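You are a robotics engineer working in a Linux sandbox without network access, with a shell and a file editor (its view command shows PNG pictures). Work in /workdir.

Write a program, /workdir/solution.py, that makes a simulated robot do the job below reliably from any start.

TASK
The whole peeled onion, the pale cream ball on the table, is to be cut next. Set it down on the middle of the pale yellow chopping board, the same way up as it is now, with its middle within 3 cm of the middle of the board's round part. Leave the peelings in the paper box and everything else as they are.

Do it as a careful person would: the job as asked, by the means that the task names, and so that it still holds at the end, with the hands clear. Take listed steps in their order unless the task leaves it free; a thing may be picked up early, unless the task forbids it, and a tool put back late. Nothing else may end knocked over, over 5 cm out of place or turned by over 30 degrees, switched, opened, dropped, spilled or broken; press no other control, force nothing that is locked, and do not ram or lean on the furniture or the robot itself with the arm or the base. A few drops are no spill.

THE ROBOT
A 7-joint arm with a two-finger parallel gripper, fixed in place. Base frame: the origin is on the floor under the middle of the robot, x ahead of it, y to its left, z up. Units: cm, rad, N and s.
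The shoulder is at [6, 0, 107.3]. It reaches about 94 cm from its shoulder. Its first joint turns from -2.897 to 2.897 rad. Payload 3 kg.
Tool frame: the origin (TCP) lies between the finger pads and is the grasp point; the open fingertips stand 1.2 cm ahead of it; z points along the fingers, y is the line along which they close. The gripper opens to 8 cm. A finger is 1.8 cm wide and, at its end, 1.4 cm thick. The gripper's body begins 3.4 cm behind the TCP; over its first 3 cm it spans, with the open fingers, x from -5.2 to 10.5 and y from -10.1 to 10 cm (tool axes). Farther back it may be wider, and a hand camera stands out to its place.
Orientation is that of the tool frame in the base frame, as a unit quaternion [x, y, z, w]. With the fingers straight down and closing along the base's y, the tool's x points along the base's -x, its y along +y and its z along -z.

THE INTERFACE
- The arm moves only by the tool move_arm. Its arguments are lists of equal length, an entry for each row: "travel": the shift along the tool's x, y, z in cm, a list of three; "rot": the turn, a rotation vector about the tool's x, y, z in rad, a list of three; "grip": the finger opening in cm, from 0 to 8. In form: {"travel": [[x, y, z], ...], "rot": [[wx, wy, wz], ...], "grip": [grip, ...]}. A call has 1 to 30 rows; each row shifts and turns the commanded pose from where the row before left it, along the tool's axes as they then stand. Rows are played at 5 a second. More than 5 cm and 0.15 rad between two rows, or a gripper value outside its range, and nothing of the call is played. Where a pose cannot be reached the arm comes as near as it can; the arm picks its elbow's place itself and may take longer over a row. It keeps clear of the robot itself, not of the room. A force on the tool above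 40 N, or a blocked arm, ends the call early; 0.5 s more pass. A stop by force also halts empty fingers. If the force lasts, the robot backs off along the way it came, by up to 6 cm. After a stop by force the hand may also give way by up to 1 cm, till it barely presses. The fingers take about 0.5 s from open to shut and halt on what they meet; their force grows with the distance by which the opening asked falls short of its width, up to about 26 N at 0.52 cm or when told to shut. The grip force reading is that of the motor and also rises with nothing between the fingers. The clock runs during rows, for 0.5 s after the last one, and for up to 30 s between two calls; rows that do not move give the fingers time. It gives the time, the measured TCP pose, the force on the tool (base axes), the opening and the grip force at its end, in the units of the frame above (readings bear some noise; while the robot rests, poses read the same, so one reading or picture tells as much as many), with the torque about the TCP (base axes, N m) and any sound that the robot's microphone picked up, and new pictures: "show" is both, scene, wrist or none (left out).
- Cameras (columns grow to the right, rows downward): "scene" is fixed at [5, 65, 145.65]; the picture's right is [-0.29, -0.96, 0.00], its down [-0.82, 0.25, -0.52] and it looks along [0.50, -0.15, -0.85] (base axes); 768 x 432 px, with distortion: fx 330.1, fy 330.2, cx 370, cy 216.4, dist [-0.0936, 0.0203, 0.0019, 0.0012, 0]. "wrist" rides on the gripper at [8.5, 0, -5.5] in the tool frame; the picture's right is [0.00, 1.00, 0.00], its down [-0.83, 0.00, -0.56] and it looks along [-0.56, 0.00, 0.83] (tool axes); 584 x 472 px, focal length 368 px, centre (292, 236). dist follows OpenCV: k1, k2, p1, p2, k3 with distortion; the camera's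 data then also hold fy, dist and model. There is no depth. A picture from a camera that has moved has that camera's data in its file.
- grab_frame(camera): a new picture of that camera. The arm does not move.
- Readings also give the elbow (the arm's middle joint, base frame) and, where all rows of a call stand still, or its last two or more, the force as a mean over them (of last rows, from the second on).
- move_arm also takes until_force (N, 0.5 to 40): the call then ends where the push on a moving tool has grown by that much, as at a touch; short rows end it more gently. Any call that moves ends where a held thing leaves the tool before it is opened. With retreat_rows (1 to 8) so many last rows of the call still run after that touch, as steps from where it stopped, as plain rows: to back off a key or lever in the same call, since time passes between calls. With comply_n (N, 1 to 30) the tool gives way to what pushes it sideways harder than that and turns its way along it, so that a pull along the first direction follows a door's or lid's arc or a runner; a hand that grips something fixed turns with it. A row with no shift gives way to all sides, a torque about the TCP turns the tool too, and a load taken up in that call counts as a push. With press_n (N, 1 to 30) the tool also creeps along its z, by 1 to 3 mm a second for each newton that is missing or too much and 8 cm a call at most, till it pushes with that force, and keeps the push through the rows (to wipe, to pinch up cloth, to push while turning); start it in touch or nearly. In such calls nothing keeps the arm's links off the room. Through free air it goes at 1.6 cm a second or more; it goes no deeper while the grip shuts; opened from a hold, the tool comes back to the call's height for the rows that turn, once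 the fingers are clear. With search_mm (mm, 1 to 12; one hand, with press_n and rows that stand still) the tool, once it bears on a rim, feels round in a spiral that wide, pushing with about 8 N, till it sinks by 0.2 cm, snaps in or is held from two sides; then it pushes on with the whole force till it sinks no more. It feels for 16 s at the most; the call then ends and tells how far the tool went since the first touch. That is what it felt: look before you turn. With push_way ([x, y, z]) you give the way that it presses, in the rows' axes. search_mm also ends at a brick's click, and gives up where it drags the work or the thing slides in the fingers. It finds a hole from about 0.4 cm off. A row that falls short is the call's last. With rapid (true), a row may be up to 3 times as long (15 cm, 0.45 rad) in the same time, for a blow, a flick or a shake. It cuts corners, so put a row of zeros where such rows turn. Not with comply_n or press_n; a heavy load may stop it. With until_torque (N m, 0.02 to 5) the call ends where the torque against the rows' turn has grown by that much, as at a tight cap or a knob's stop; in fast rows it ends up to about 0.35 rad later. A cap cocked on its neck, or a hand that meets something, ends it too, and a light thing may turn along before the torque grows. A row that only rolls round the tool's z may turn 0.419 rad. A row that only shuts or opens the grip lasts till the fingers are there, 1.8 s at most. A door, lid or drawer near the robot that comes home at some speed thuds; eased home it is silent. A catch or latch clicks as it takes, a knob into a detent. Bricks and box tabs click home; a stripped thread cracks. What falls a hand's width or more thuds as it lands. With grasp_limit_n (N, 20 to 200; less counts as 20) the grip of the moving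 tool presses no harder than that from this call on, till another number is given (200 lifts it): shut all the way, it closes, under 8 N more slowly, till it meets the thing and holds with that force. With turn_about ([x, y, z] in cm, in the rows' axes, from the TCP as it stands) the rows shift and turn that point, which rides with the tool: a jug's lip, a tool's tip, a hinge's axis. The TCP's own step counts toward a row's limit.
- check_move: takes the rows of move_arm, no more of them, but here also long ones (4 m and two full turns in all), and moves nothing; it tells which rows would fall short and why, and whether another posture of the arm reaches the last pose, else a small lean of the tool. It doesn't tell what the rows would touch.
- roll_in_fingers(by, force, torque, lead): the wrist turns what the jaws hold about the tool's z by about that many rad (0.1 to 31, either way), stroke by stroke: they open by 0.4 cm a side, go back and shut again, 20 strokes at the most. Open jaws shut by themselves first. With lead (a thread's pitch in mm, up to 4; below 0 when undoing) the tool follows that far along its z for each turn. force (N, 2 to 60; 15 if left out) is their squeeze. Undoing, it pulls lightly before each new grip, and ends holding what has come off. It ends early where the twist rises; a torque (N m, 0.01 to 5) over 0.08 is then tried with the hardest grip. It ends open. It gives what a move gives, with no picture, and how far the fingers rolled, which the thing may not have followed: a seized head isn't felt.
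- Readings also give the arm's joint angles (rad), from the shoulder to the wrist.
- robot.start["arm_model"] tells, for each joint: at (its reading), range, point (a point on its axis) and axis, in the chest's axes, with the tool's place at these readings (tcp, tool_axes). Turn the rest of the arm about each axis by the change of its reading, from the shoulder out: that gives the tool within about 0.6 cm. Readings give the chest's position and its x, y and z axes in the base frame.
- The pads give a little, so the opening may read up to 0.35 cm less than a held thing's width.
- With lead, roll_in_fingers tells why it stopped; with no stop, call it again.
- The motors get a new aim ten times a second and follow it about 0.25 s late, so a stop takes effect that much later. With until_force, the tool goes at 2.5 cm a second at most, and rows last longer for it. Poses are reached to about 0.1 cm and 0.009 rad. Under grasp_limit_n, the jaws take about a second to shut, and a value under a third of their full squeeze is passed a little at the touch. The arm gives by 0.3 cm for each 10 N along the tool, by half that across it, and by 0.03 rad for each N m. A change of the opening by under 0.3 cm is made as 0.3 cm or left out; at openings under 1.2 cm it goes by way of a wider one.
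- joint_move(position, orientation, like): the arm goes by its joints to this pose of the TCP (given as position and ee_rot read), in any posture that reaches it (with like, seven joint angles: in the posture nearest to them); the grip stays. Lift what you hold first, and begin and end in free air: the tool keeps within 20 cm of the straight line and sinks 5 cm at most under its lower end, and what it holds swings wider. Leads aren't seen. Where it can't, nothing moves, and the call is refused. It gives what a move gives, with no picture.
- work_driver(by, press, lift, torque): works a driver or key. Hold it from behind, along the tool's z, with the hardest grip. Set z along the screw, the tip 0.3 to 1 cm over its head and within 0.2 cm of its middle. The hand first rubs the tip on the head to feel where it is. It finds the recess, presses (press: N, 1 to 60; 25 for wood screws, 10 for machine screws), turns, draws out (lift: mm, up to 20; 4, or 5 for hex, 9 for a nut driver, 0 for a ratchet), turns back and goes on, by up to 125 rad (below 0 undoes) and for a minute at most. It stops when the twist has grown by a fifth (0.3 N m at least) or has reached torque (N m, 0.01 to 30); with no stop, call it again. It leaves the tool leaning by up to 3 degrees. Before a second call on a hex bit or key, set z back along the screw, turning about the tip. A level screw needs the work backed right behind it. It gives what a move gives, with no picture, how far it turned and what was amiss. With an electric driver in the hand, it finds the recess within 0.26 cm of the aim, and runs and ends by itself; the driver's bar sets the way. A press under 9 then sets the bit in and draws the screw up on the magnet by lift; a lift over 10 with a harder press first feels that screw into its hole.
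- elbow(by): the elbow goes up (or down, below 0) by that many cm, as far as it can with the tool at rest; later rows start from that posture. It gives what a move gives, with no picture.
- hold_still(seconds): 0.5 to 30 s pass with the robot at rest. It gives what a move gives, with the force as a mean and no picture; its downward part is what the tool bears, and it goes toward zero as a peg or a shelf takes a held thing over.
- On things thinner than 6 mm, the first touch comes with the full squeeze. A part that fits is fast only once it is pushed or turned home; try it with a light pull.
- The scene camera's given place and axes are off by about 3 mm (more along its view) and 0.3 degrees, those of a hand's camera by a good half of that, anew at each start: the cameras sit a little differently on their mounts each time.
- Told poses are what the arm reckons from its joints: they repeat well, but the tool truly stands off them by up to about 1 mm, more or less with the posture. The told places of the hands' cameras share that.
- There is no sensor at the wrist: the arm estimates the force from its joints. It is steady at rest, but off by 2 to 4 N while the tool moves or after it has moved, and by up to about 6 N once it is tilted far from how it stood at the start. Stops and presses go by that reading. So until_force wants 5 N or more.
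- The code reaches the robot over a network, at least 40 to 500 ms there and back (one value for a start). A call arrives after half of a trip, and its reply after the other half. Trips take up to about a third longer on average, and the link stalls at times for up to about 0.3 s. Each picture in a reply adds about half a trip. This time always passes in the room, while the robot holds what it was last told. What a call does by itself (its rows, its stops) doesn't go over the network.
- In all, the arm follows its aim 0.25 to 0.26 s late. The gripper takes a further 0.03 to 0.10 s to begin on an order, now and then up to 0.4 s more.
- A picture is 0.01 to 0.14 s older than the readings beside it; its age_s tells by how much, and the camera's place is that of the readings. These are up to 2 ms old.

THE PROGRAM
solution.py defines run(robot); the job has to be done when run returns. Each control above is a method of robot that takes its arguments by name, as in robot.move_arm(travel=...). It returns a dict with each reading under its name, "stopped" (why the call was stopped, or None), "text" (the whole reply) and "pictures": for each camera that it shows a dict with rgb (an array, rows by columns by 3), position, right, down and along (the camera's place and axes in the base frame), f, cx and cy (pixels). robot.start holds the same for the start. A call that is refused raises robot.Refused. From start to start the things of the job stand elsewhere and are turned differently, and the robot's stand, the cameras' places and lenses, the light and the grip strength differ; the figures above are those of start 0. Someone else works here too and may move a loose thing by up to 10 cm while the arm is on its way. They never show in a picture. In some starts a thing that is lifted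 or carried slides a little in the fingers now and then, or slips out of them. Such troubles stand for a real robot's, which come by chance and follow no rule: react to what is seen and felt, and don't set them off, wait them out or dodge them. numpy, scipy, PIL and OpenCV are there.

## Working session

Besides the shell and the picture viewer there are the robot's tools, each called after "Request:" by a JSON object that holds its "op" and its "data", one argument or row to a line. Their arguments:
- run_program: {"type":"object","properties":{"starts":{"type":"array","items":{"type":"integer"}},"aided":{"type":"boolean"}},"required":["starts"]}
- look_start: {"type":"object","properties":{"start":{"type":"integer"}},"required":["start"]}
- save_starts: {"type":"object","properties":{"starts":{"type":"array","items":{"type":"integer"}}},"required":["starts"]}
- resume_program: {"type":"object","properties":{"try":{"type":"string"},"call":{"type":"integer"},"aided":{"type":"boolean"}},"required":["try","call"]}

Start 0 reads:
time_s: 0.0
position: [51.75, 17.95, 98.67]
ee_rot: [0.001, 1.0, 0.0, -0.001]
ft_force: [0.0, 0.0, 0.0]
ft_torque: [0.0, 0.0, 0.0]
opening: 8.0
grasp_force: 0.1
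joint angles: [0.372, -0.054, 0.002, 2.368, 0.002, 0.829, 0.374]
elbow: [12.09, 2.39, 139.3]
chest position: [0.02, -0.0, 107.28]
chest axes: [[1.0, 0.0002, 0.0], [-0.0002, 1.0, 0.0], [0.0, 0.0, 1.0]]
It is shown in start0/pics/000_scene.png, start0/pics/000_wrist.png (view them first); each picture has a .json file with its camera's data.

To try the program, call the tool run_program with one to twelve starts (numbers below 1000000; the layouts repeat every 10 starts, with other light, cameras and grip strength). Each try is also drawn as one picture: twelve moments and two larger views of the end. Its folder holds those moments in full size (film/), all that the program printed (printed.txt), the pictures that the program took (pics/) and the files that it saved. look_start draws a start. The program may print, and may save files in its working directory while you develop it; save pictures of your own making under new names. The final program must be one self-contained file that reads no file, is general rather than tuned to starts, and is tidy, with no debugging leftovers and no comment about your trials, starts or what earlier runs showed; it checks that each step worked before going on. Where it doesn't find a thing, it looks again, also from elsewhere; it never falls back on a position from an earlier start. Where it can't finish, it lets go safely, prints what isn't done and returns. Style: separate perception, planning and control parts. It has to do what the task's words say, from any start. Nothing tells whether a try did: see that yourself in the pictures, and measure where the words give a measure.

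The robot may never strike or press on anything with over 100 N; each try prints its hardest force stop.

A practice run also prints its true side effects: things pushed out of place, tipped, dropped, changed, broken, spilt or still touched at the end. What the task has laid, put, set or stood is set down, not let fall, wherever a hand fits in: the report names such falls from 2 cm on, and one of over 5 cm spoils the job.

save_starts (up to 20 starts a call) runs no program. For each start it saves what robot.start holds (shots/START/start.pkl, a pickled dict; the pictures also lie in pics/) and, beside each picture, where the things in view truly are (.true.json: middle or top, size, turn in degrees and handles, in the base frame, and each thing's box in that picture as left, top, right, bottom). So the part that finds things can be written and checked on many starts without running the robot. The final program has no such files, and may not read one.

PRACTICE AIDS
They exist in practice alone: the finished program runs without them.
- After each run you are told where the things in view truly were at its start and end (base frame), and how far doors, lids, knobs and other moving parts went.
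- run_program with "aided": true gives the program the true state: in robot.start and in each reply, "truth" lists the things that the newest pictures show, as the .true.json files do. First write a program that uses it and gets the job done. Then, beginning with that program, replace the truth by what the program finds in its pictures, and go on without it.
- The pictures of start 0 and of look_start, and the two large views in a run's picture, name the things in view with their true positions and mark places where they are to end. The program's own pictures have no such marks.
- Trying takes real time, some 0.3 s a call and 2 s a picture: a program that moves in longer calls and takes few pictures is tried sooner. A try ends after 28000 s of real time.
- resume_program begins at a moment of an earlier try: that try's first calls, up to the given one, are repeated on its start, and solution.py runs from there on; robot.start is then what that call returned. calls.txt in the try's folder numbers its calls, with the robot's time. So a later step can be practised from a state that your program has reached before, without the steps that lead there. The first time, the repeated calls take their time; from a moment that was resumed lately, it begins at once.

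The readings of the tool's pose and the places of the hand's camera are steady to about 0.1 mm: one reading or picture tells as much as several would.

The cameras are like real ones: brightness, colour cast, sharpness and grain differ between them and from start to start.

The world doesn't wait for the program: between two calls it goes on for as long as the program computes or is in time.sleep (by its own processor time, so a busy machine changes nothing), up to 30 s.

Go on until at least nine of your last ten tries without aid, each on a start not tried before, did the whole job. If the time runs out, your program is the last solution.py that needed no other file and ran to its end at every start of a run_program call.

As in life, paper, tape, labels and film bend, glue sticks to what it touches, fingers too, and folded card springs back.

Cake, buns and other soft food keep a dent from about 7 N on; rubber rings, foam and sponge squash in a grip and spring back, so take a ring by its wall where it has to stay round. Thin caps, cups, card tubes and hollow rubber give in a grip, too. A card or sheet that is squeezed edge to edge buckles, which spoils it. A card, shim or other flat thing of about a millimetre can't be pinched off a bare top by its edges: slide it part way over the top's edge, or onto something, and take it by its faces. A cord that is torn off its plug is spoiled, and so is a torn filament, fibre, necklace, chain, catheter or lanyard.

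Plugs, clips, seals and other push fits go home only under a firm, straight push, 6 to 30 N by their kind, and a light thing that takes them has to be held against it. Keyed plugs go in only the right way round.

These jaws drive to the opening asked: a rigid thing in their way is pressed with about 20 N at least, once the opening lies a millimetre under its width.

```bash
cd /workdir; ls -laR . | head -50; cat start0/pics/*.json
```

```text
.:
total 16
drwxr-xr-x  4 agent agent 4096 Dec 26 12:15 .
drwxr-xr-x 22 root  root  4096 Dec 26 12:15 ..
drwxr-xr-x  2 agent agent 4096 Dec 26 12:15 pics
drwxr-xr-x  3 agent agent 4096 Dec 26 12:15 start0

./pics:
total 8
drwxr-xr-x 2 agent agent 4096 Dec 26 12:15 .
drwxr-xr-x 4 agent agent 4096 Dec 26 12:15 ..

./start0:
total 12
drwxr-xr-x 3 agent agent 4096 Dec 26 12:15 .
drwxr-xr-x 4 agent agent 4096 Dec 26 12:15 ..
drwxr-xr-x 2 agent agent 4096 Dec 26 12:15 pics

./start0/pics:
total 960
drwxr-xr-x 2 agent agent   4096 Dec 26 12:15 .
drwxr-xr-x 3 agent agent   4096 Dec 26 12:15 ..
-rw-r--r-- 1 agent agent    271 Jan  1  1970 000_scene.json
-rw-r--r-- 1 agent agent 511969 Jan  1  1970 000_scene.png
-rw-r--r-- 1 agent agent    195 Jan  1  1970 000_wrist.json
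-rw-r--r-- 1 agent agent 451580 Jan  1  1970 000_wrist.png
{"position": [5.0, 65.0, 145.65], "right": [-0.2905, -0.9569, 0.0], "down": [-0.8179, 0.2483, -0.519], "along": [0.4966, -0.1508, -0.8548], "f": 330.1, "cx": 370.0, "cy": 216.4, "fy": 330.2, "dist": [-0.0936, 0.0203, 0.0019, 0.0012, 0], "model": "radial", "age_s": 0.023}{"position": [43.34, 18.07, 104.18], "right": [0.0012, 1.0, -0.0014], "down": [0.8283, -0.0002, 0.5603], "along": [0.5603, -0.0018, -0.8283], "f": 367.6, "cx": 292.0, "cy": 236.0, "age_s": 0.025}
```

View /workdir/start0/pics/000_scene.png

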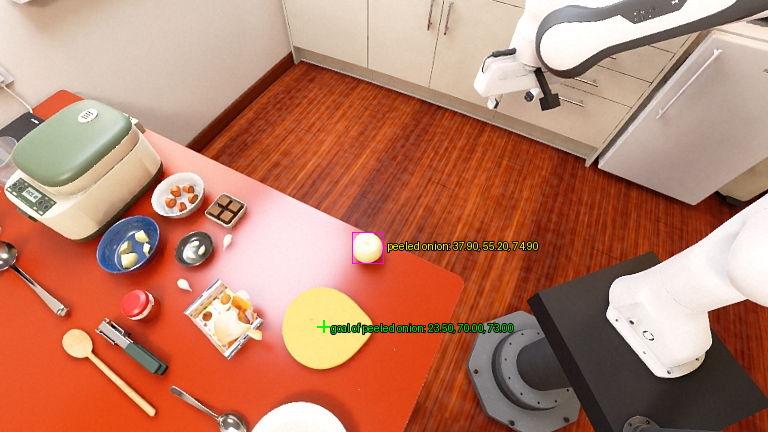

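View /workdir/start0/pics/000_wrist.png

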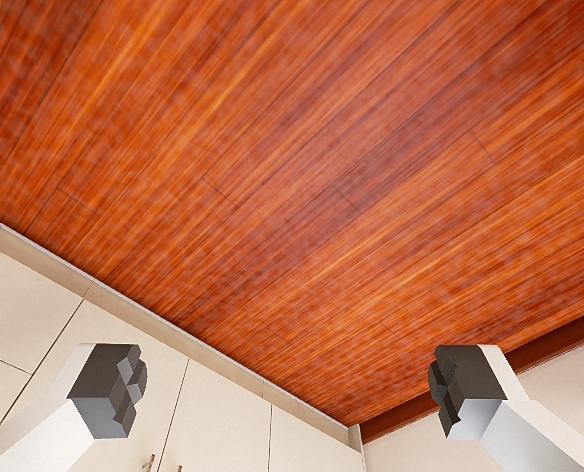

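Request:
{"op": "save_starts", "data": {
  "starts": [0,1,2,3,4,5,6,7,8,9,10,11,12,13,14,15,16,17,18,19]
}}

```text
shots/0: start.pkl, pics/000_scene.true.json, pics/000_wrist.true.json
shots/1: start.pkl, pics/000_scene.true.json, pics/000_wrist.true.json
shots/2: start.pkl, pics/000_scene.true.json, pics/000_wrist.true.json
shots/3: start.pkl, pics/000_scene.true.json, pics/000_wrist.true.json
shots/4: start.pkl, pics/000_scene.true.json, pics/000_wrist.true.json
shots/5: start.pkl, pics/000_scene.true.json, pics/000_wrist.true.json
shots/6: start.pkl, pics/000_scene.true.json, pics/000_wrist.true.json
shots/7: start.pkl, pics/000_scene.true.json, pics/000_wrist.true.json
shots/8: start.pkl, pics/000_scene.true.json, pics/000_wrist.true.json
shots/9: start.pkl, pics/000_scene.true.json, pics/000_wrist.true.json
shots/10: start.pkl, pics/000_scene.true.json, pics/000_wrist.true.json
shots/11: start.pkl, pics/000_scene.true.json, pics/000_wrist.true.json
shots/12: start.pkl, pics/000_scene.true.json, pics/000_wrist.true.json
shots/13: start.pkl, pics/000_scene.true.json, pics/000_wrist.true.json
shots/14: start.pkl, pics/000_scene.true.json, pics/000_wrist.true.json
shots/15: start.pkl, pics/000_scene.true.json, pics/000_wrist.true.json
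shots/16: start.pkl, pics/000_scene.true.json, pics/000_wrist.true.json
shots/17: start.pkl, pics/000_scene.true.json, pics/000_wrist.true.json
shots/18: start.pkl, pics/000_scene.true.json, pics/000_wrist.true.json
shots/19: start.pkl, pics/000_scene.true.json, pics/000_wrist.true.json
```

```bash
cd /workdir; ls -R shots/0; cat shots/0/pics/*.true.json; python3 -c "
import pickle
s=pickle.load(open('shots/0/start.pkl','rb'))
for k,v in s.items():
    if k!='pictures': print(k,v)
for c,p in s['pictures'].items():
    print(c,{k:(v if k!='rgb' else v.shape) for k,v in p.items()})
"; python3 -V; python3 -c "import cv2,scipy,numpy;print(cv2.__version__,scipy.__version__,numpy.__version__)"; nproc
```

```text
shots/0:
pics
start.pkl

shots/0/pics:
000_scene.json
000_scene.png
000_scene.true.json
000_wrist.json
000_wrist.png
000_wrist.true.json
{"time_s": 0.0, "things": [{"name": "peeled onion", "centre": [37.9, 55.2, 74.9], "size": [7.5, 7.1, 5.7], "yaw": 151.0, "tilt": 0, "foot_top_z": [72.0, 77.7], "box": [352, 232, 383, 263]}, {"name": "bamboo chopping board", "top": [23.5, 70.0, 73.0], "size": [12.4, 12.4], "yaw": -135.0}]}{"time_s": 0.0, "things": [{"name": "peeled onion", "centre": [37.9, 55.2, 74.9], "size": [7.5, 7.1, 5.7], "yaw": 151.0, "tilt": 0, "foot_top_z": [72.0, 77.7]}, {"name": "bamboo chopping board", "top": [23.5, 70.0, 73.0], "size": [12.4, 12.4], "yaw": -135.0}]}stopped None
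text time_s: 0.0
position: [51.75, 17.95, 98.67]
ee_rot: [0.001, 1.0, 0.0, -0.001]
ft_force: [0.0, 0.0, 0.0]
ft_torque: [0.0, 0.0, 0.0]
opening: 8.0
grasp_force: 0.1
joint angles: [0.372, -0.054, 0.002, 2.368, 0.002, 0.829, 0.374]
elbow: [12.09, 2.39, 139.3]
chest position: [0.02, -0.0, 107.28]
chest axes: [[1.0, 0.0002, 0.0], [-0.0002, 1.0, 0.0], [0.0, 0.0, 1.0]]
time_s 0.0
position [51.75, 17.95, 98.67]
ee_rot [0.001, 1.0, 0.0, -0.001]
ft_force [0.0, 0.0, 0.0]
ft_torque [0.0, 0.0, 0.0]
opening 8.0
grasp_force 0.1
joint angles [0.372, -0.054, 0.002, 2.368, 0.002, 0.829, 0.374]
elbow [12.09, 2.39, 139.3]
chest position [0.02, -0.0, 107.28]
chest axes [[1.0, 0.0002, 0.0], [-0.0002, 1.0, 0.0], [0.0, 0.0, 1.0]]
arm_model {'at': [0.37245, -0.05393, 0.00105, 2.36824, 0.0014, 0.82886, 0.37385], 'range': [[-2.86234, 2.86234], [-1.72788, 1.72788], [-2.86234, 2.86234], [0.10472, 3.03687], [-2.86234, 2.86234], [-0.57596, 3.12414], [-3.64774, 2.07694]], 'point': [[6.0, 0.0, 0.0], [6.0, 0.0, 0.0], [4.41, -0.62, 31.55], [12.08, 2.39, 32.0], [43.6, 14.73, 12.08], [43.6, 14.73, 12.08], [51.78, 17.94, 1.36]], 'axis': [[0.0, 0.0, 1.0], [-0.3638, 0.9315, 0.0], [-0.0502, -0.0196, 0.9985], [-0.3648, 0.9311, -0.0001], [0.6853, 0.2685, -0.6769], [-0.3639, 0.9314, 0.001], [-0.0019, 0.0004, -1.0]], 'slides': [False, False, False, False, False, False, False], 'tcp': [51.76, 17.94, -8.64], 'tool_axes': [[-1.0, 0.0014, 0.0019], [0.0014, 1.0, 0.0003], [-0.0019, 0.0004, -1.0]]}
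scene {'position': array([  5.  ,  65.  , 145.65]), 'right': array([-0.2905, -0.9569,  0.    ]), 'down': array([-0.8179,  0.2483, -0.519 ]), 'along': array([ 0.4966, -0.1508, -0.8548]), 'f': 330.1, 'cx': 370.0, 'cy': 216.4, 'fy': 330.2, 'dist': array([-0.0936,  0.0203,  0.0019,  0.0012,  0.    ]), 'model': 'radial', 'age_s': 0.023, 'rgb': (432, 768, 3)}
wrist {'position': array([ 43.34,  18.07, 104.18]), 'right': array([ 0.0012,  1.    , -0.0014]), 'down': array([ 8.283e-01, -2.000e-04,  5.603e-01]), 'along': array([ 0.5603, -0.0018, -0.8283]), 'f': 367.6, 'cx': 292.0, 'cy': 236.0, 'age_s': 0.025, 'rgb': (472, 584, 3)}
Python 3.13.15
4.12.0 1.16.1 2.3.5
2
```

```bash
cd /workdir; python3 -c "
import pickle,json,cv2,numpy as np
ims=[]
for i in range(20):
    s=pickle.load(open(f'shots/{i}/start.pkl','rb'))
    t=json.load(open(f'shots/{i}/pics/000_scene.true.json'))
    p=s['pictures']['scene']
    print(i,s['position'],s['chest position'],p['position'],p['along'],p['f'],p['rgb'].shape, s['pictures']['wrist']['rgb'].shape, s['pictures']['wrist']['f'])
    for th in t['things']: print('    ',th)
    ims.append(cv2.resize(p['rgb'][:,:,::-1],(768,432)))
for k in range(0,20,6):
    x=ims[k:k+6]
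    while len(x)<6:x.append(x[0]*0)
    cv2.imwrite(f'/tmp/m{k}.png',np.vstack([np.hstack(x[j:j+2]) for j in (0,2,4)]))
"
```

```text
0 [51.75, 17.95, 98.67] [0.02, -0.0, 107.28] [  5.    65.   145.65] [ 0.4966 -0.1508 -0.8548] 330.1 (432, 768, 3) (472, 584, 3) 367.6
     {'name': 'peeled onion', 'centre': [37.9, 55.2, 74.9], 'size': [7.5, 7.1, 5.7], 'yaw': 151.0, 'tilt': 0, 'foot_top_z': [72.0, 77.7], 'box': [352, 232, 383, 263]}
     {'name': 'bamboo chopping board', 'top': [23.5, 70.0, 73.0], 'size': [12.4, 12.4], 'yaw': -135.0}
1 [35.61, 32.98, 103.99] [0.01, 0.01, 107.29] [  5.    50.   129.65] [ 0.5823 -0.105  -0.8062] 314.6 (432, 768, 3) (472, 584, 3) 367.6
     {'name': 'peeled onion', 'centre': [35.9, 61.0, 74.9], 'size': [7.5, 7.1, 5.7], 'yaw': -152.0, 'tilt': 0, 'foot_top_z': [72.0, 77.7], 'box': [267, 247, 305, 283]}
     {'name': 'bamboo chopping board', 'top': [16.5, 70.0, 73.0], 'size': [12.4, 12.4], 'yaw': -135.0}
2 [9.62, 53.23, 105.44] [0.0, -0.01, 107.3] [ 40.    65.   129.66] [-0.3559 -0.3676 -0.8592] 300.8 (432, 768, 3) (472, 584, 3) 367.6
     {'name': 'peeled onion', 'centre': [31.5, 53.5, 74.9], 'size': [7.5, 7.1, 5.7], 'yaw': 37.0, 'tilt': 0, 'foot_top_z': [72.0, 77.7], 'box': [340, 281, 379, 323]}
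     {'name': 'bamboo chopping board', 'top': [23.5, 77.1, 73.0], 'size': [12.4, 12.4], 'yaw': -135.0}
     {'name': 'bamboo chopping board', 'centre': [23.5, 75.6, 72.5], 'size': [19.5, 17.3, 1.0], 'yaw': -109.0, 'tilt': 0, 'foot_top_z': [72.0, 73.0], 'box': [435, 309, 538, 431]}
3 [-19.25, 50.48, 101.48] [0.0, 0.01, 107.3] [ 22.    50.   129.66] [-0.579  -0.1466 -0.8021] 271.3 (432, 768, 3) (472, 584, 3) 367.6
     {'name': 'peeled onion', 'centre': [5.6, 52.7, 74.9], 'size': [7.5, 7.1, 5.7], 'yaw': -51.0, 'tilt': 0, 'foot_top_z': [72.0, 77.7], 'box': [383, 300, 421, 338]}
     {'name': 'bamboo chopping board', 'top': [12.9, 73.5, 73.0], 'size': [12.4, 12.4], 'yaw': -135.0}
     {'name': 'curry plate', 'centre': [-9.9, 82.7, 74.2], 'size': [20.0, 19.7, 4.5], 'yaw': -135.0, 'tilt': 0, 'foot_top_z': [72.0, 76.5], 'box': [504, 238, 598, 326]}
4 [13.43, 42.06, 97.7] [-0.01, 0.01, 107.31] [ 40.    65.   129.65] [-0.5912  0.0979 -0.8005] 359.6 (432, 768, 3) (472, 584, 3) 367.6
     {'name': 'peeled onion', 'centre': [26.9, 49.0, 74.9], 'size': [7.5, 7.1, 5.7], 'yaw': -160.0, 'tilt': 0, 'foot_top_z': [72.0, 77.7], 'box': [219, 357, 272, 414]}
     {'name': 'bamboo chopping board', 'top': [20.0, 73.5, 73.0], 'size': [12.4, 12.4], 'yaw': -135.0}
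     {'name': 'bamboo chopping board', 'centre': [19.9, 72.1, 72.5], 'size': [19.5, 17.3, 1.0], 'yaw': -109.0, 'tilt': 0, 'foot_top_z': [72.0, 73.0], 'box': [334, 274, 453, 378]}
5 [38.06, 30.07, 99.67] [0.01, 0.0, 107.29] [  5.    65.   145.65] [ 0.4489  0.0683 -0.891 ] 313.2 (432, 768, 3) (472, 584, 3) 367.6
     {'name': 'peeled onion', 'centre': [19.3, 45.2, 74.9], 'size': [7.5, 7.1, 5.7], 'yaw': -95.0, 'tilt': 0, 'foot_top_z': [72.0, 77.7], 'box': [450, 298, 486, 332]}
     {'name': 'bamboo chopping board', 'top': [16.4, 70.0, 73.0], 'size': [12.4, 12.4], 'yaw': -135.0}
6 [8.03, 41.48, 102.29] [-0.0, 0.0, 107.31] [ 22.    50.   129.65] [ 0.0914 -0.1631 -0.9824] 322.9 (432, 768, 3) (472, 584, 3) 367.6
     {'name': 'peeled onion', 'centre': [17.5, 47.9, 74.9], 'size': [7.5, 7.1, 5.7], 'yaw': 117.0, 'tilt': 0, 'foot_top_z': [72.0, 77.7], 'box': [377, 257, 419, 303]}
     {'name': 'bamboo chopping board', 'top': [20.0, 73.5, 73.0], 'size': [12.4, 12.4], 'yaw': -135.0}
     {'name': 'bamboo chopping board', 'centre': [20.0, 72.1, 72.5], 'size': [19.5, 17.3, 1.0], 'yaw': -109.0, 'tilt': 0, 'foot_top_z': [72.0, 73.0], 'box': [253, 351, 363, 458]}
7 [8.18, 51.61, 96.92] [0.0, 0.0, 107.31] [ 40.    65.   129.65] [-0.2642 -0.2954 -0.9181] 314.4 (432, 768, 3) (472, 584, 3) 367.6
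     {'name': 'peeled onion', 'centre': [23.0, 46.4, 74.9], 'size': [7.5, 7.1, 5.7], 'yaw': 106.0, 'tilt': 0, 'foot_top_z': [72.0, 77.7], 'box': [350, 190, 390, 228]}
     {'name': 'bamboo chopping board', 'top': [20.0, 73.5, 73.0], 'size': [12.4, 12.4], 'yaw': -135.0}
     {'name': 'bamboo chopping board', 'centre': [19.9, 72.1, 72.5], 'size': [19.5, 17.3, 1.0], 'yaw': -109.0, 'tilt': 0, 'foot_top_z': [72.0, 73.0], 'box': [435, 251, 532, 362]}
     {'name': 'curry plate', 'centre': [-2.8, 82.7, 74.2], 'size': [20.0, 19.7, 4.5], 'yaw': -135.0, 'tilt': 0, 'foot_top_z': [72.0, 76.5], 'box': [556, 204, 663, 313]}
8 [41.74, 37.28, 99.78] [-0.01, -0.0, 107.29] [ 22.    65.   129.65] [-0.0814 -0.5018 -0.8611] 281.1 (432, 768, 3) (472, 584, 3) 367.6
     {'name': 'peeled onion', 'centre': [31.0, 48.6, 74.9], 'size': [7.5, 7.1, 5.7], 'yaw': 53.0, 'tilt': 0, 'foot_top_z': [72.0, 77.7], 'box': [294, 275, 331, 314]}
     {'name': 'bamboo chopping board', 'top': [20.0, 66.5, 73.0], 'size': [12.4, 12.4], 'yaw': -135.0}
     {'name': 'bamboo chopping board', 'centre': [19.9, 65.0, 72.5], 'size': [19.5, 17.3, 1.0], 'yaw': -109.0, 'tilt': 0, 'foot_top_z': [72.0, 73.0], 'box': [332, 322, 434, 443]}
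9 [8.47, 40.51, 97.56] [0.0, 0.01, 107.31] [ 40.    65.   145.66] [-0.3664 -0.2312 -0.9013] 410.0 (432, 768, 3) (472, 584, 3) 367.6
     {'name': 'peeled onion', 'centre': [31.0, 61.2, 74.9], 'size': [7.5, 7.1, 5.7], 'yaw': 94.0, 'tilt': 0, 'foot_top_z': [72.0, 77.7], 'box': [355, 329, 401, 373]}
     {'name': 'bamboo chopping board', 'top': [20.0, 80.6, 73.0], 'size': [12.4, 12.4], 'yaw': -135.0}
10 [38.69, 33.77, 106.29] [0.01, -0.01, 107.3] [  5.    65.   145.65] [ 0.562  -0.2275 -0.7952] 329.2 (432, 768, 3) (472, 584, 3) 367.6
     {'name': 'peeled onion', 'centre': [37.9, 55.2, 74.9], 'size': [7.5, 7.1, 5.7], 'yaw': 151.0, 'tilt': 0, 'foot_top_z': [72.0, 77.7], 'box': [340, 269, 371, 301]}
     {'name': 'bamboo chopping board', 'top': [23.5, 70.0, 73.0], 'size': [12.4, 12.4], 'yaw': -135.0}
11 [4.61, 48.98, 98.58] [0.02, 0.01, 107.32] [ 40.    65.   129.66] [-0.3868 -0.1827 -0.9039] 286.3 (432, 768, 3) (472, 584, 3) 367.6
     {'name': 'peeled onion', 'centre': [35.9, 61.0, 74.9], 'size': [7.5, 7.1, 5.7], 'yaw': -152.0, 'tilt': 0, 'foot_top_z': [72.0, 77.7], 'box': [340, 297, 380, 340]}
     {'name': 'bamboo chopping board', 'top': [16.4, 70.0, 73.0], 'size': [12.4, 12.4], 'yaw': -135.0}
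     {'name': 'bamboo chopping board', 'centre': [16.4, 68.5, 72.5], 'size': [19.5, 17.3, 1.0], 'yaw': -109.0, 'tilt': 0, 'foot_top_z': [72.0, 73.0], 'box': [395, 213, 478, 295]}
     {'name': 'curry plate', 'centre': [-6.4, 79.2, 74.2], 'size': [20.0, 19.7, 4.5], 'yaw': -135.0, 'tilt': 0, 'foot_top_z': [72.0, 76.5], 'box': [470, 139, 557, 214]}
12 [37.6, 32.83, 105.53] [0.0, 0.01, 107.31] [  5.    65.   129.66] [ 0.6551 -0.0665 -0.7526] 309.0 (432, 768, 3) (472, 584, 3) 367.6
     {'name': 'peeled onion', 'centre': [31.5, 53.5, 74.9], 'size': [7.5, 7.1, 5.7], 'yaw': 37.0, 'tilt': 0, 'foot_top_z': [72.0, 77.7], 'box': [398, 276, 437, 314]}
     {'name': 'bamboo chopping board', 'top': [23.5, 77.1, 73.0], 'size': [12.4, 12.4], 'yaw': -135.0}
13 [-11.18, 38.96, 96.72] [-0.01, 0.01, 107.3] [ 40.    65.   145.66] [-0.1406 -0.3735 -0.9169] 342.3 (432, 768, 3) (472, 584, 3) 367.6
     {'name': 'peeled onion', 'centre': [5.6, 52.7, 74.9], 'size': [7.5, 7.1, 5.7], 'yaw': -52.0, 'tilt': 0, 'foot_top_z': [72.0, 77.7], 'box': [480, 232, 515, 265]}
     {'name': 'bamboo chopping board', 'top': [12.9, 73.5, 73.0], 'size': [12.4, 12.4], 'yaw': -135.0}
14 [30.54, 41.75, 96.94] [0.01, 0.0, 107.29] [  5.    65.   129.66] [ 0.57   -0.0679 -0.8188] 381.2 (432, 768, 3) (472, 584, 3) 367.6
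     {'name': 'peeled onion', 'centre': [26.9, 49.0, 74.9], 'size': [7.5, 7.1, 5.7], 'yaw': -160.0, 'tilt': 0, 'foot_top_z': [72.0, 77.7], 'box': [431, 274, 480, 320]}
     {'name': 'bamboo chopping board', 'top': [20.0, 73.5, 73.0], 'size': [12.4, 12.4], 'yaw': -135.0}
     {'name': 'bamboo chopping board', 'centre': [20.0, 72.1, 72.5], 'size': [19.5, 17.3, 1.0], 'yaw': -109.0, 'tilt': 0, 'foot_top_z': [72.0, 73.0], 'box': [241, 304, 375, 429]}
15 [21.6, 39.52, 98.03] [-0.01, -0.0, 107.29] [  5.    50.   129.65] [ 0.2873  0.2858 -0.9142] 303.0 (432, 768, 3) (472, 584, 3) 367.6
     {'name': 'peeled onion', 'centre': [19.3, 45.2, 74.9], 'size': [7.5, 7.1, 5.7], 'yaw': -95.0, 'tilt': 0, 'foot_top_z': [72.0, 77.7], 'box': [426, 286, 471, 329]}
     {'name': 'bamboo chopping board', 'top': [16.4, 70.0, 73.0], 'size': [12.4, 12.4], 'yaw': -135.0}
     {'name': 'bamboo chopping board', 'centre': [16.4, 68.5, 72.5], 'size': [19.5, 17.3, 1.0], 'yaw': -109.0, 'tilt': 0, 'foot_top_z': [72.0, 73.0], 'box': [301, 189, 386, 279]}
16 [24.03, 40.36, 101.12] [-0.01, -0.02, 107.3] [ 40.    50.   129.66] [-0.6305  0.2264 -0.7425] 400.1 (432, 768, 3) (472, 584, 3) 367.6
     {'name': 'peeled onion', 'centre': [17.5, 47.9, 74.9], 'size': [7.5, 7.1, 5.7], 'yaw': 117.0, 'tilt': 0, 'foot_top_z': [72.0, 77.7], 'box': [276, 340, 329, 398]}
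     {'name': 'bamboo chopping board', 'top': [20.0, 73.5, 73.0], 'size': [12.4, 12.4], 'yaw': -135.0}
     {'name': 'bamboo chopping board', 'centre': [19.9, 72.1, 72.5], 'size': [19.5, 17.3, 1.0], 'yaw': -109.0, 'tilt': 0, 'foot_top_z': [72.0, 73.0], 'box': [398, 286, 529, 396]}
17 [-15.84, 33.91, 105.69] [0.02, -0.0, 107.3] [ 40.    50.   145.66] [-0.4855 -0.0565 -0.8724] 334.1 (432, 768, 3) (472, 584, 3) 367.6
     {'name': 'peeled onion', 'centre': [23.0, 46.4, 74.9], 'size': [7.5, 7.1, 5.7], 'yaw': 106.0, 'tilt': 0, 'foot_top_z': [72.0, 77.7], 'box': [345, 291, 380, 326]}
     {'name': 'bamboo chopping board', 'top': [20.0, 73.5, 73.0], 'size': [12.4, 12.4], 'yaw': -135.0}
18 [19.67, 34.93, 99.65] [0.0, -0.0, 107.29] [ 40.    65.   129.66] [-0.673  -0.0812 -0.7352] 310.5 (432, 768, 3) (472, 584, 3) 367.6
     {'name': 'peeled onion', 'centre': [31.0, 48.6, 74.9], 'size': [7.5, 7.1, 5.7], 'yaw': 53.0, 'tilt': 0, 'foot_top_z': [72.0, 77.7], 'box': [248, 375, 297, 428]}
     {'name': 'bamboo chopping board', 'top': [20.0, 66.5, 73.0], 'size': [12.4, 12.4], 'yaw': -135.0}
     {'name': 'bamboo chopping board', 'centre': [19.9, 65.0, 72.5], 'size': [19.5, 17.3, 1.0], 'yaw': -109.0, 'tilt': 0, 'foot_top_z': [72.0, 73.0], 'box': [333, 307, 437, 407]}
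19 [17.58, 40.44, 102.15] [0.0, -0.0, 107.29] [  5.    65.   129.65] [ 0.3925 -0.3308 -0.8582] 325.7 (432, 768, 3) (472, 584, 3) 367.6
     {'name': 'peeled onion', 'centre': [31.0, 61.2, 74.9], 'size': [7.5, 7.1, 5.7], 'yaw': 94.0, 'tilt': 0, 'foot_top_z': [72.0, 77.7], 'box': [271, 242, 312, 282]}
     {'name': 'bamboo chopping board', 'top': [20.0, 80.6, 73.0], 'size': [12.4, 12.4], 'yaw': -135.0}
```

View /tmp/m0.png

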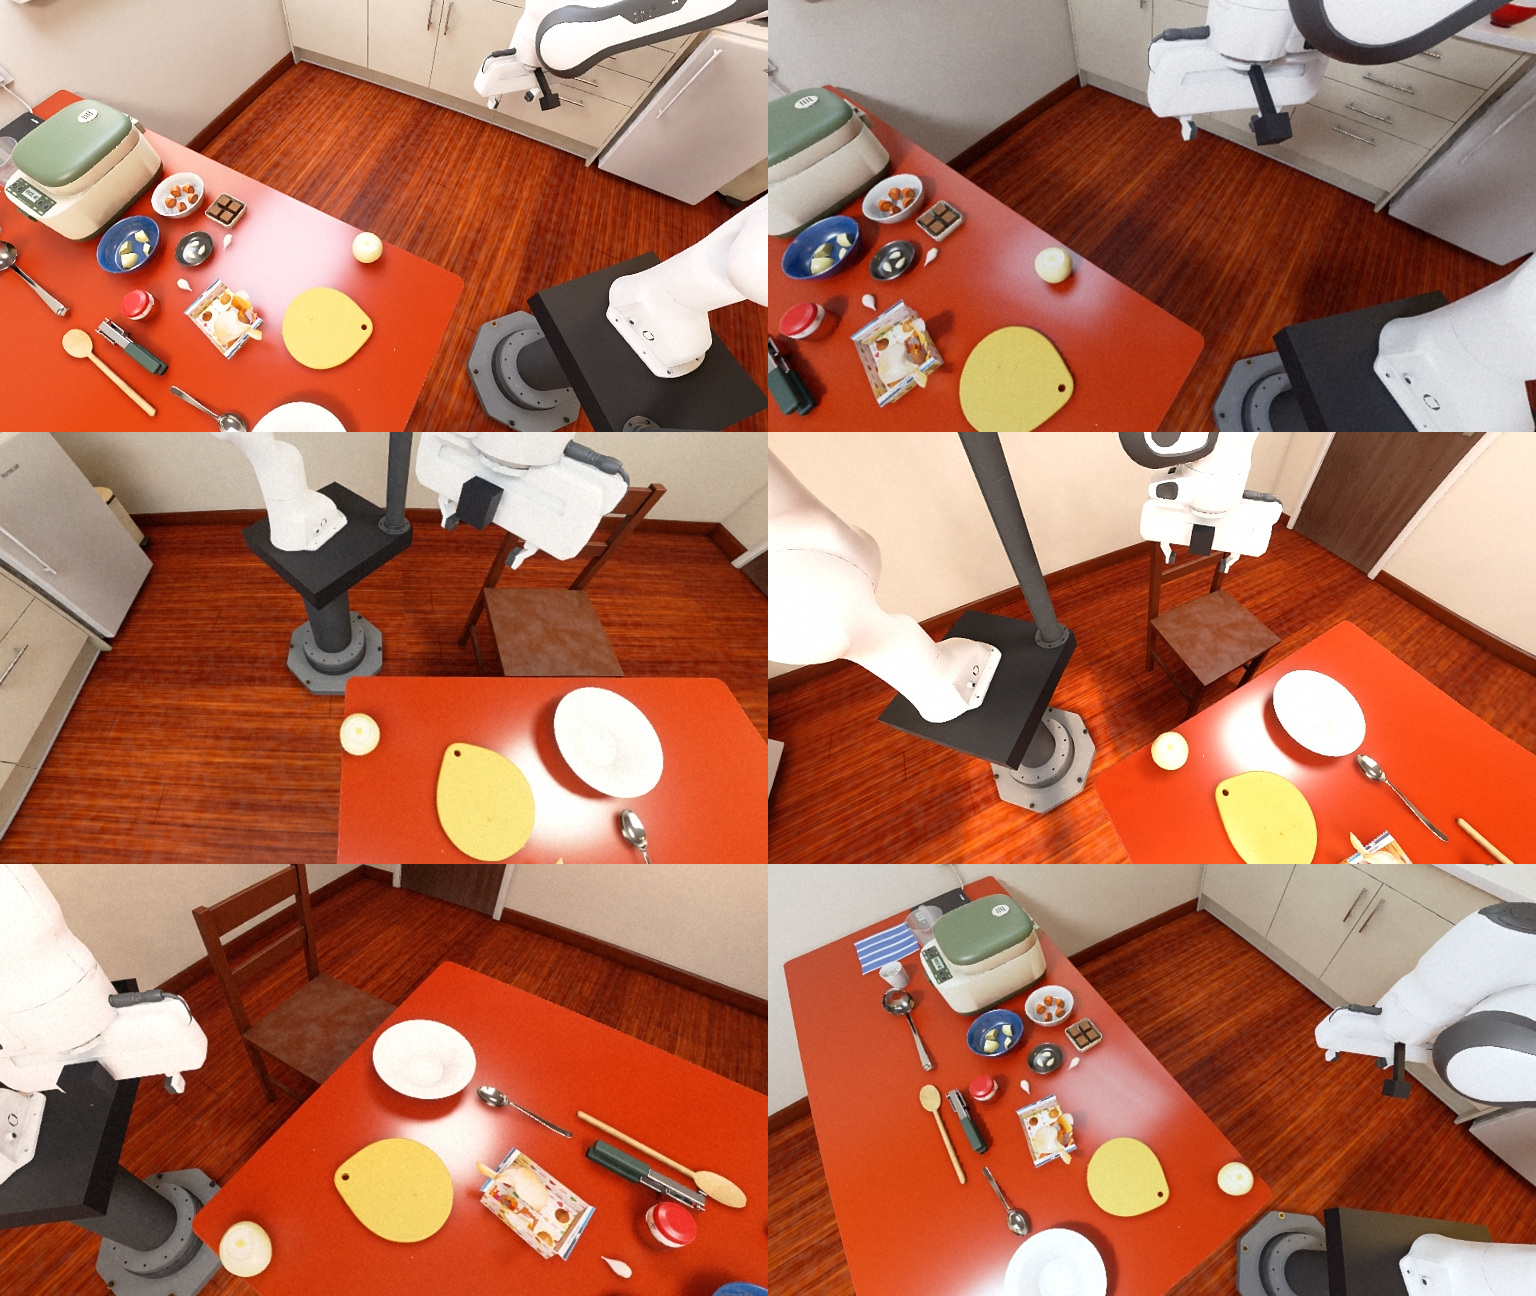

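View /tmp/m6.png

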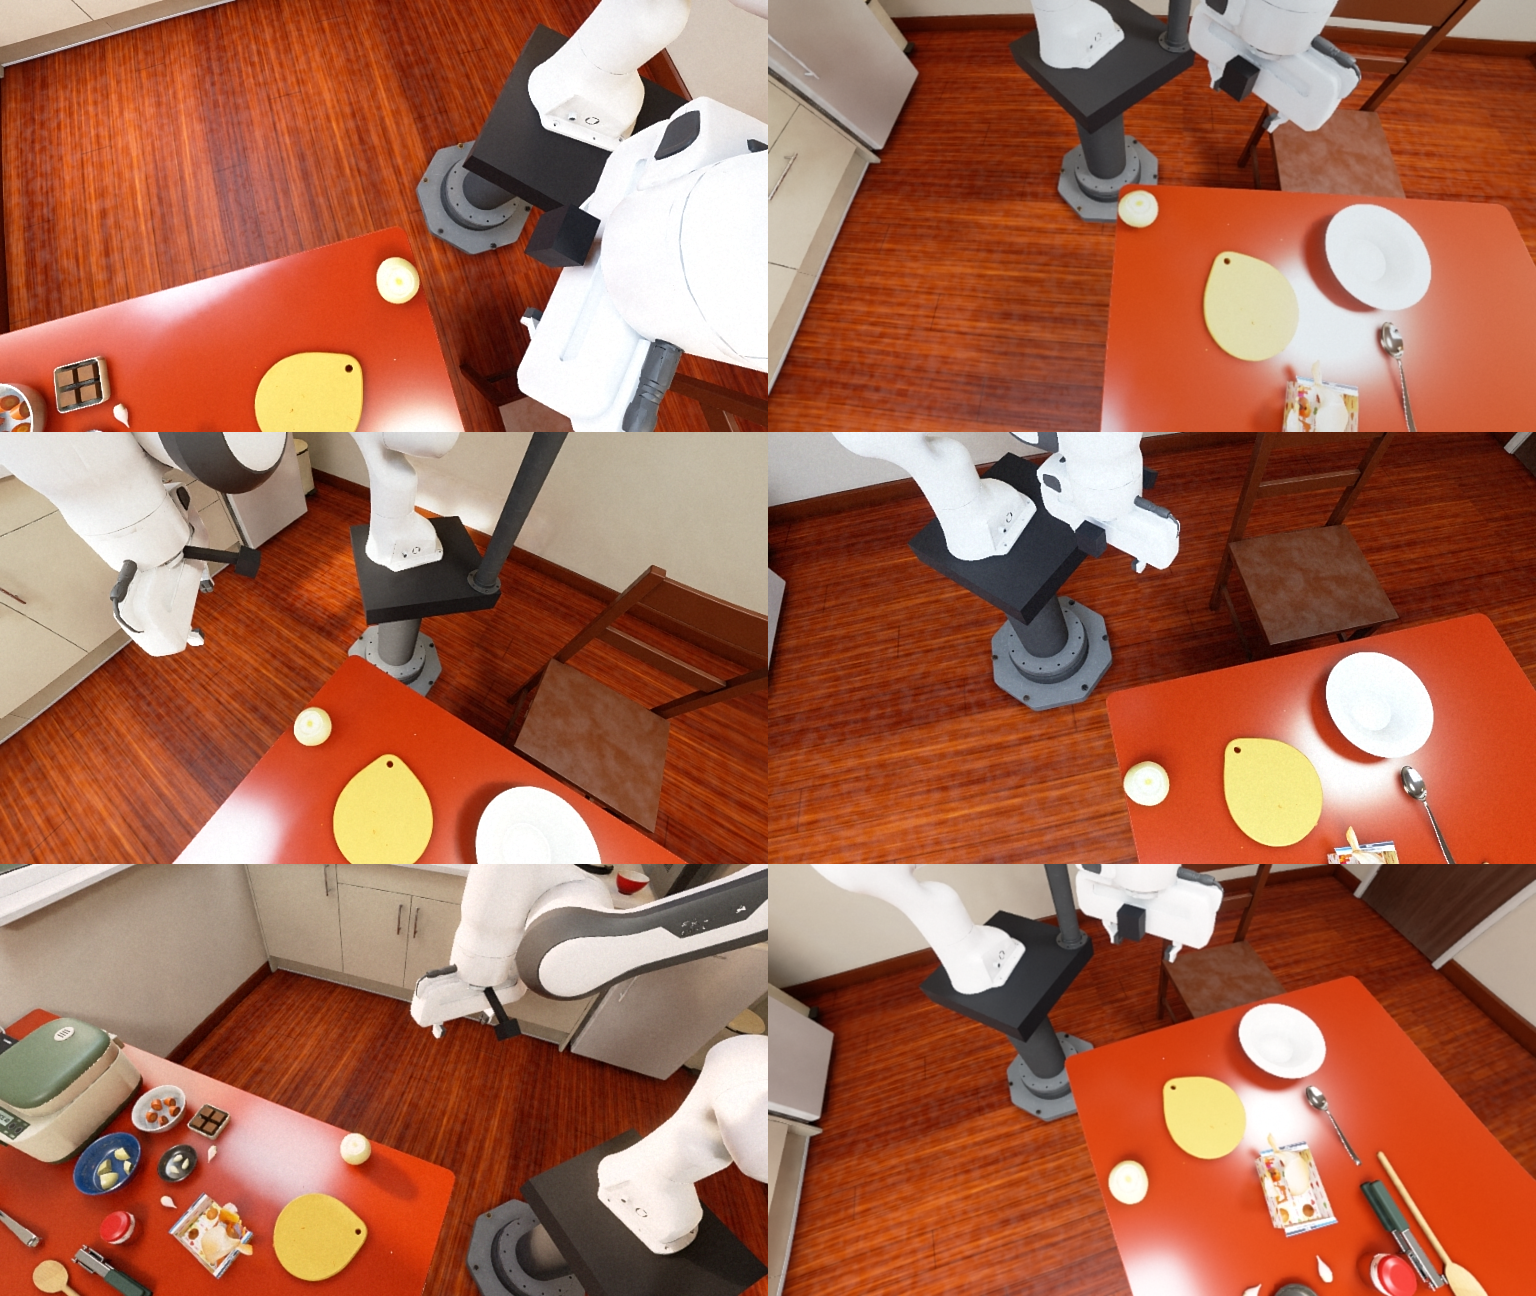

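View /tmp/m12.png

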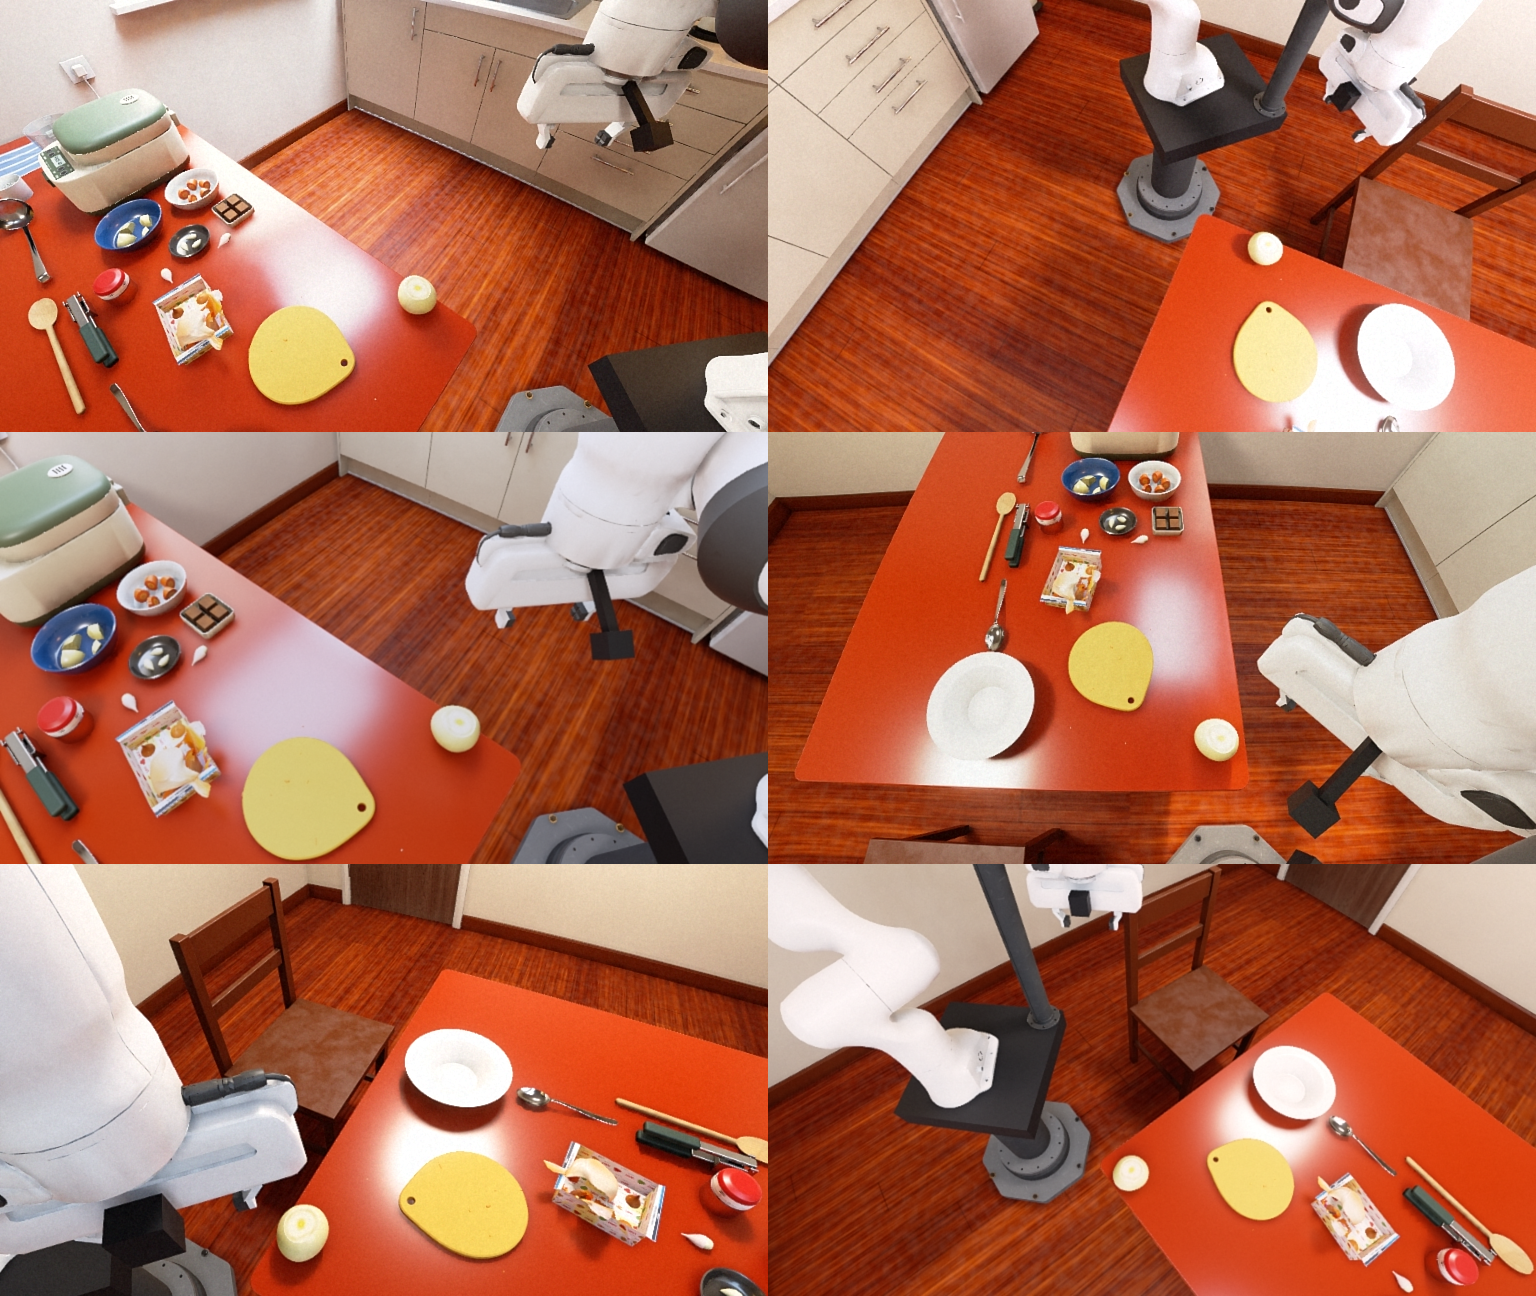

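```bash
cd /workdir; python3 -c "
import pickle,json,cv2,numpy as np
ims=[];w=[]
for i in range(20):
    s=pickle.load(open(f'shots/{i}/start.pkl','rb'))
    t=json.load(open(f'shots/{i}/pics/000_scene.true.json'))
    p=s['pictures']['scene']
    b=t['things'][0]['box']
    c=((b[0]+b[2])/2,(b[1]+b[3])/2)
    ims.append(cv2.resize(cv2.getRectSubPix(np.ascontiguousarray(p['rgb'][:,:,::-1]),(75,75),c),(300,300),interpolation=cv2.INTER_CUBIC))
    w.append(cv2.resize(s['pictures']['wrist']['rgb'][:,:,::-1],(292,236)))
    print(i,s['ee_rot'],s['joint angles'])
cv2.imwrite('/tmp/on.png',np.vstack([np.hstack(ims[j:j+5]) for j in range(0,20,5)]))
cv2.imwrite('/tmp/w.png',np.vstack([np.hstack(w[j:j+5]) for j in range(0,20,5)]))
"
```

```text
0 [0.001, 1.0, 0.0, -0.001] [0.372, -0.054, 0.002, 2.368, 0.002, 0.829, 0.374]
1 [0.001, 1.0, 0.0, 0.0] [0.869, -0.276, -0.03, 2.457, -0.009, 0.96, 0.848]
2 [-0.001, 1.0, 0.001, -0.001] [1.484, -0.026, 0.017, 2.145, 0.002, 1.019, 1.499]
3 [0.0, 1.0, 0.0, 0.0] [2.211, 0.11, -0.182, 2.082, 0.024, 0.951, 2.018]
4 [0.001, 1.0, -0.002, -0.001] [1.374, -0.22, 0.023, 2.583, 0.009, 0.782, 1.391]
5 [-0.001, 1.0, -0.001, 0.0] [0.738, -0.222, 0.016, 2.525, 0.005, 0.84, 0.749]
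6 [0.0, 1.0, -0.001, 0.0] [1.199, -0.354, 0.316, 2.562, 0.136, 0.925, 1.415]
7 [0.002, 1.0, 0.0, 0.0] [1.525, 0.044, 0.002, 2.3, 0.0, 0.798, 1.531]
8 [0.0, 1.0, 0.0, 0.0] [0.794, -0.002, 0.012, 2.274, 0.0, 0.871, 0.806]
9 [0.0, 1.0, 0.0, 0.0] [1.244, -0.295, 0.272, 2.651, 0.112, 0.778, 1.426]
10 [-0.001, 1.0, 0.0, 0.0] [0.799, -0.222, 0.002, 2.34, 0.0, 1.023, 0.799]
11 [-0.001, 1.0, -0.001, 0.0] [1.335, -0.059, 0.262, 2.375, 0.021, 0.826, 1.583]
12 [0.0, 1.0, 0.0, 0.0] [0.799, -0.257, 0.003, 2.396, 0.002, 1.002, 0.803]
13 [0.0, 1.0, 0.001, 0.0] [1.841, -0.209, 0.147, 2.601, 0.044, 0.749, 1.955]
14 [0.0, 1.0, -0.001, 0.0] [1.031, -0.045, 0.007, 2.41, 0.0, 0.778, 1.04]
15 [-0.001, 1.0, 0.0, 0.0] [1.185, -0.236, 0.009, 2.588, 0.003, 0.789, 1.19]
16 [-0.001, 1.0, 0.0, 0.0] [1.134, -0.237, 0.016, 2.499, 0.003, 0.88, 1.145]
17 [0.0, 1.0, 0.0, 0.0] [1.0, -0.836, 1.004, 2.496, 0.714, 1.271, 1.56]
18 [0.0, 1.0, 0.0, 0.0] [1.176, -0.428, 0.021, 2.719, 0.012, 0.85, 1.189]
19 [-0.001, 1.0, 0.0, -0.001] [1.264, -0.321, 0.028, 2.552, 0.012, 0.909, 1.281]
```

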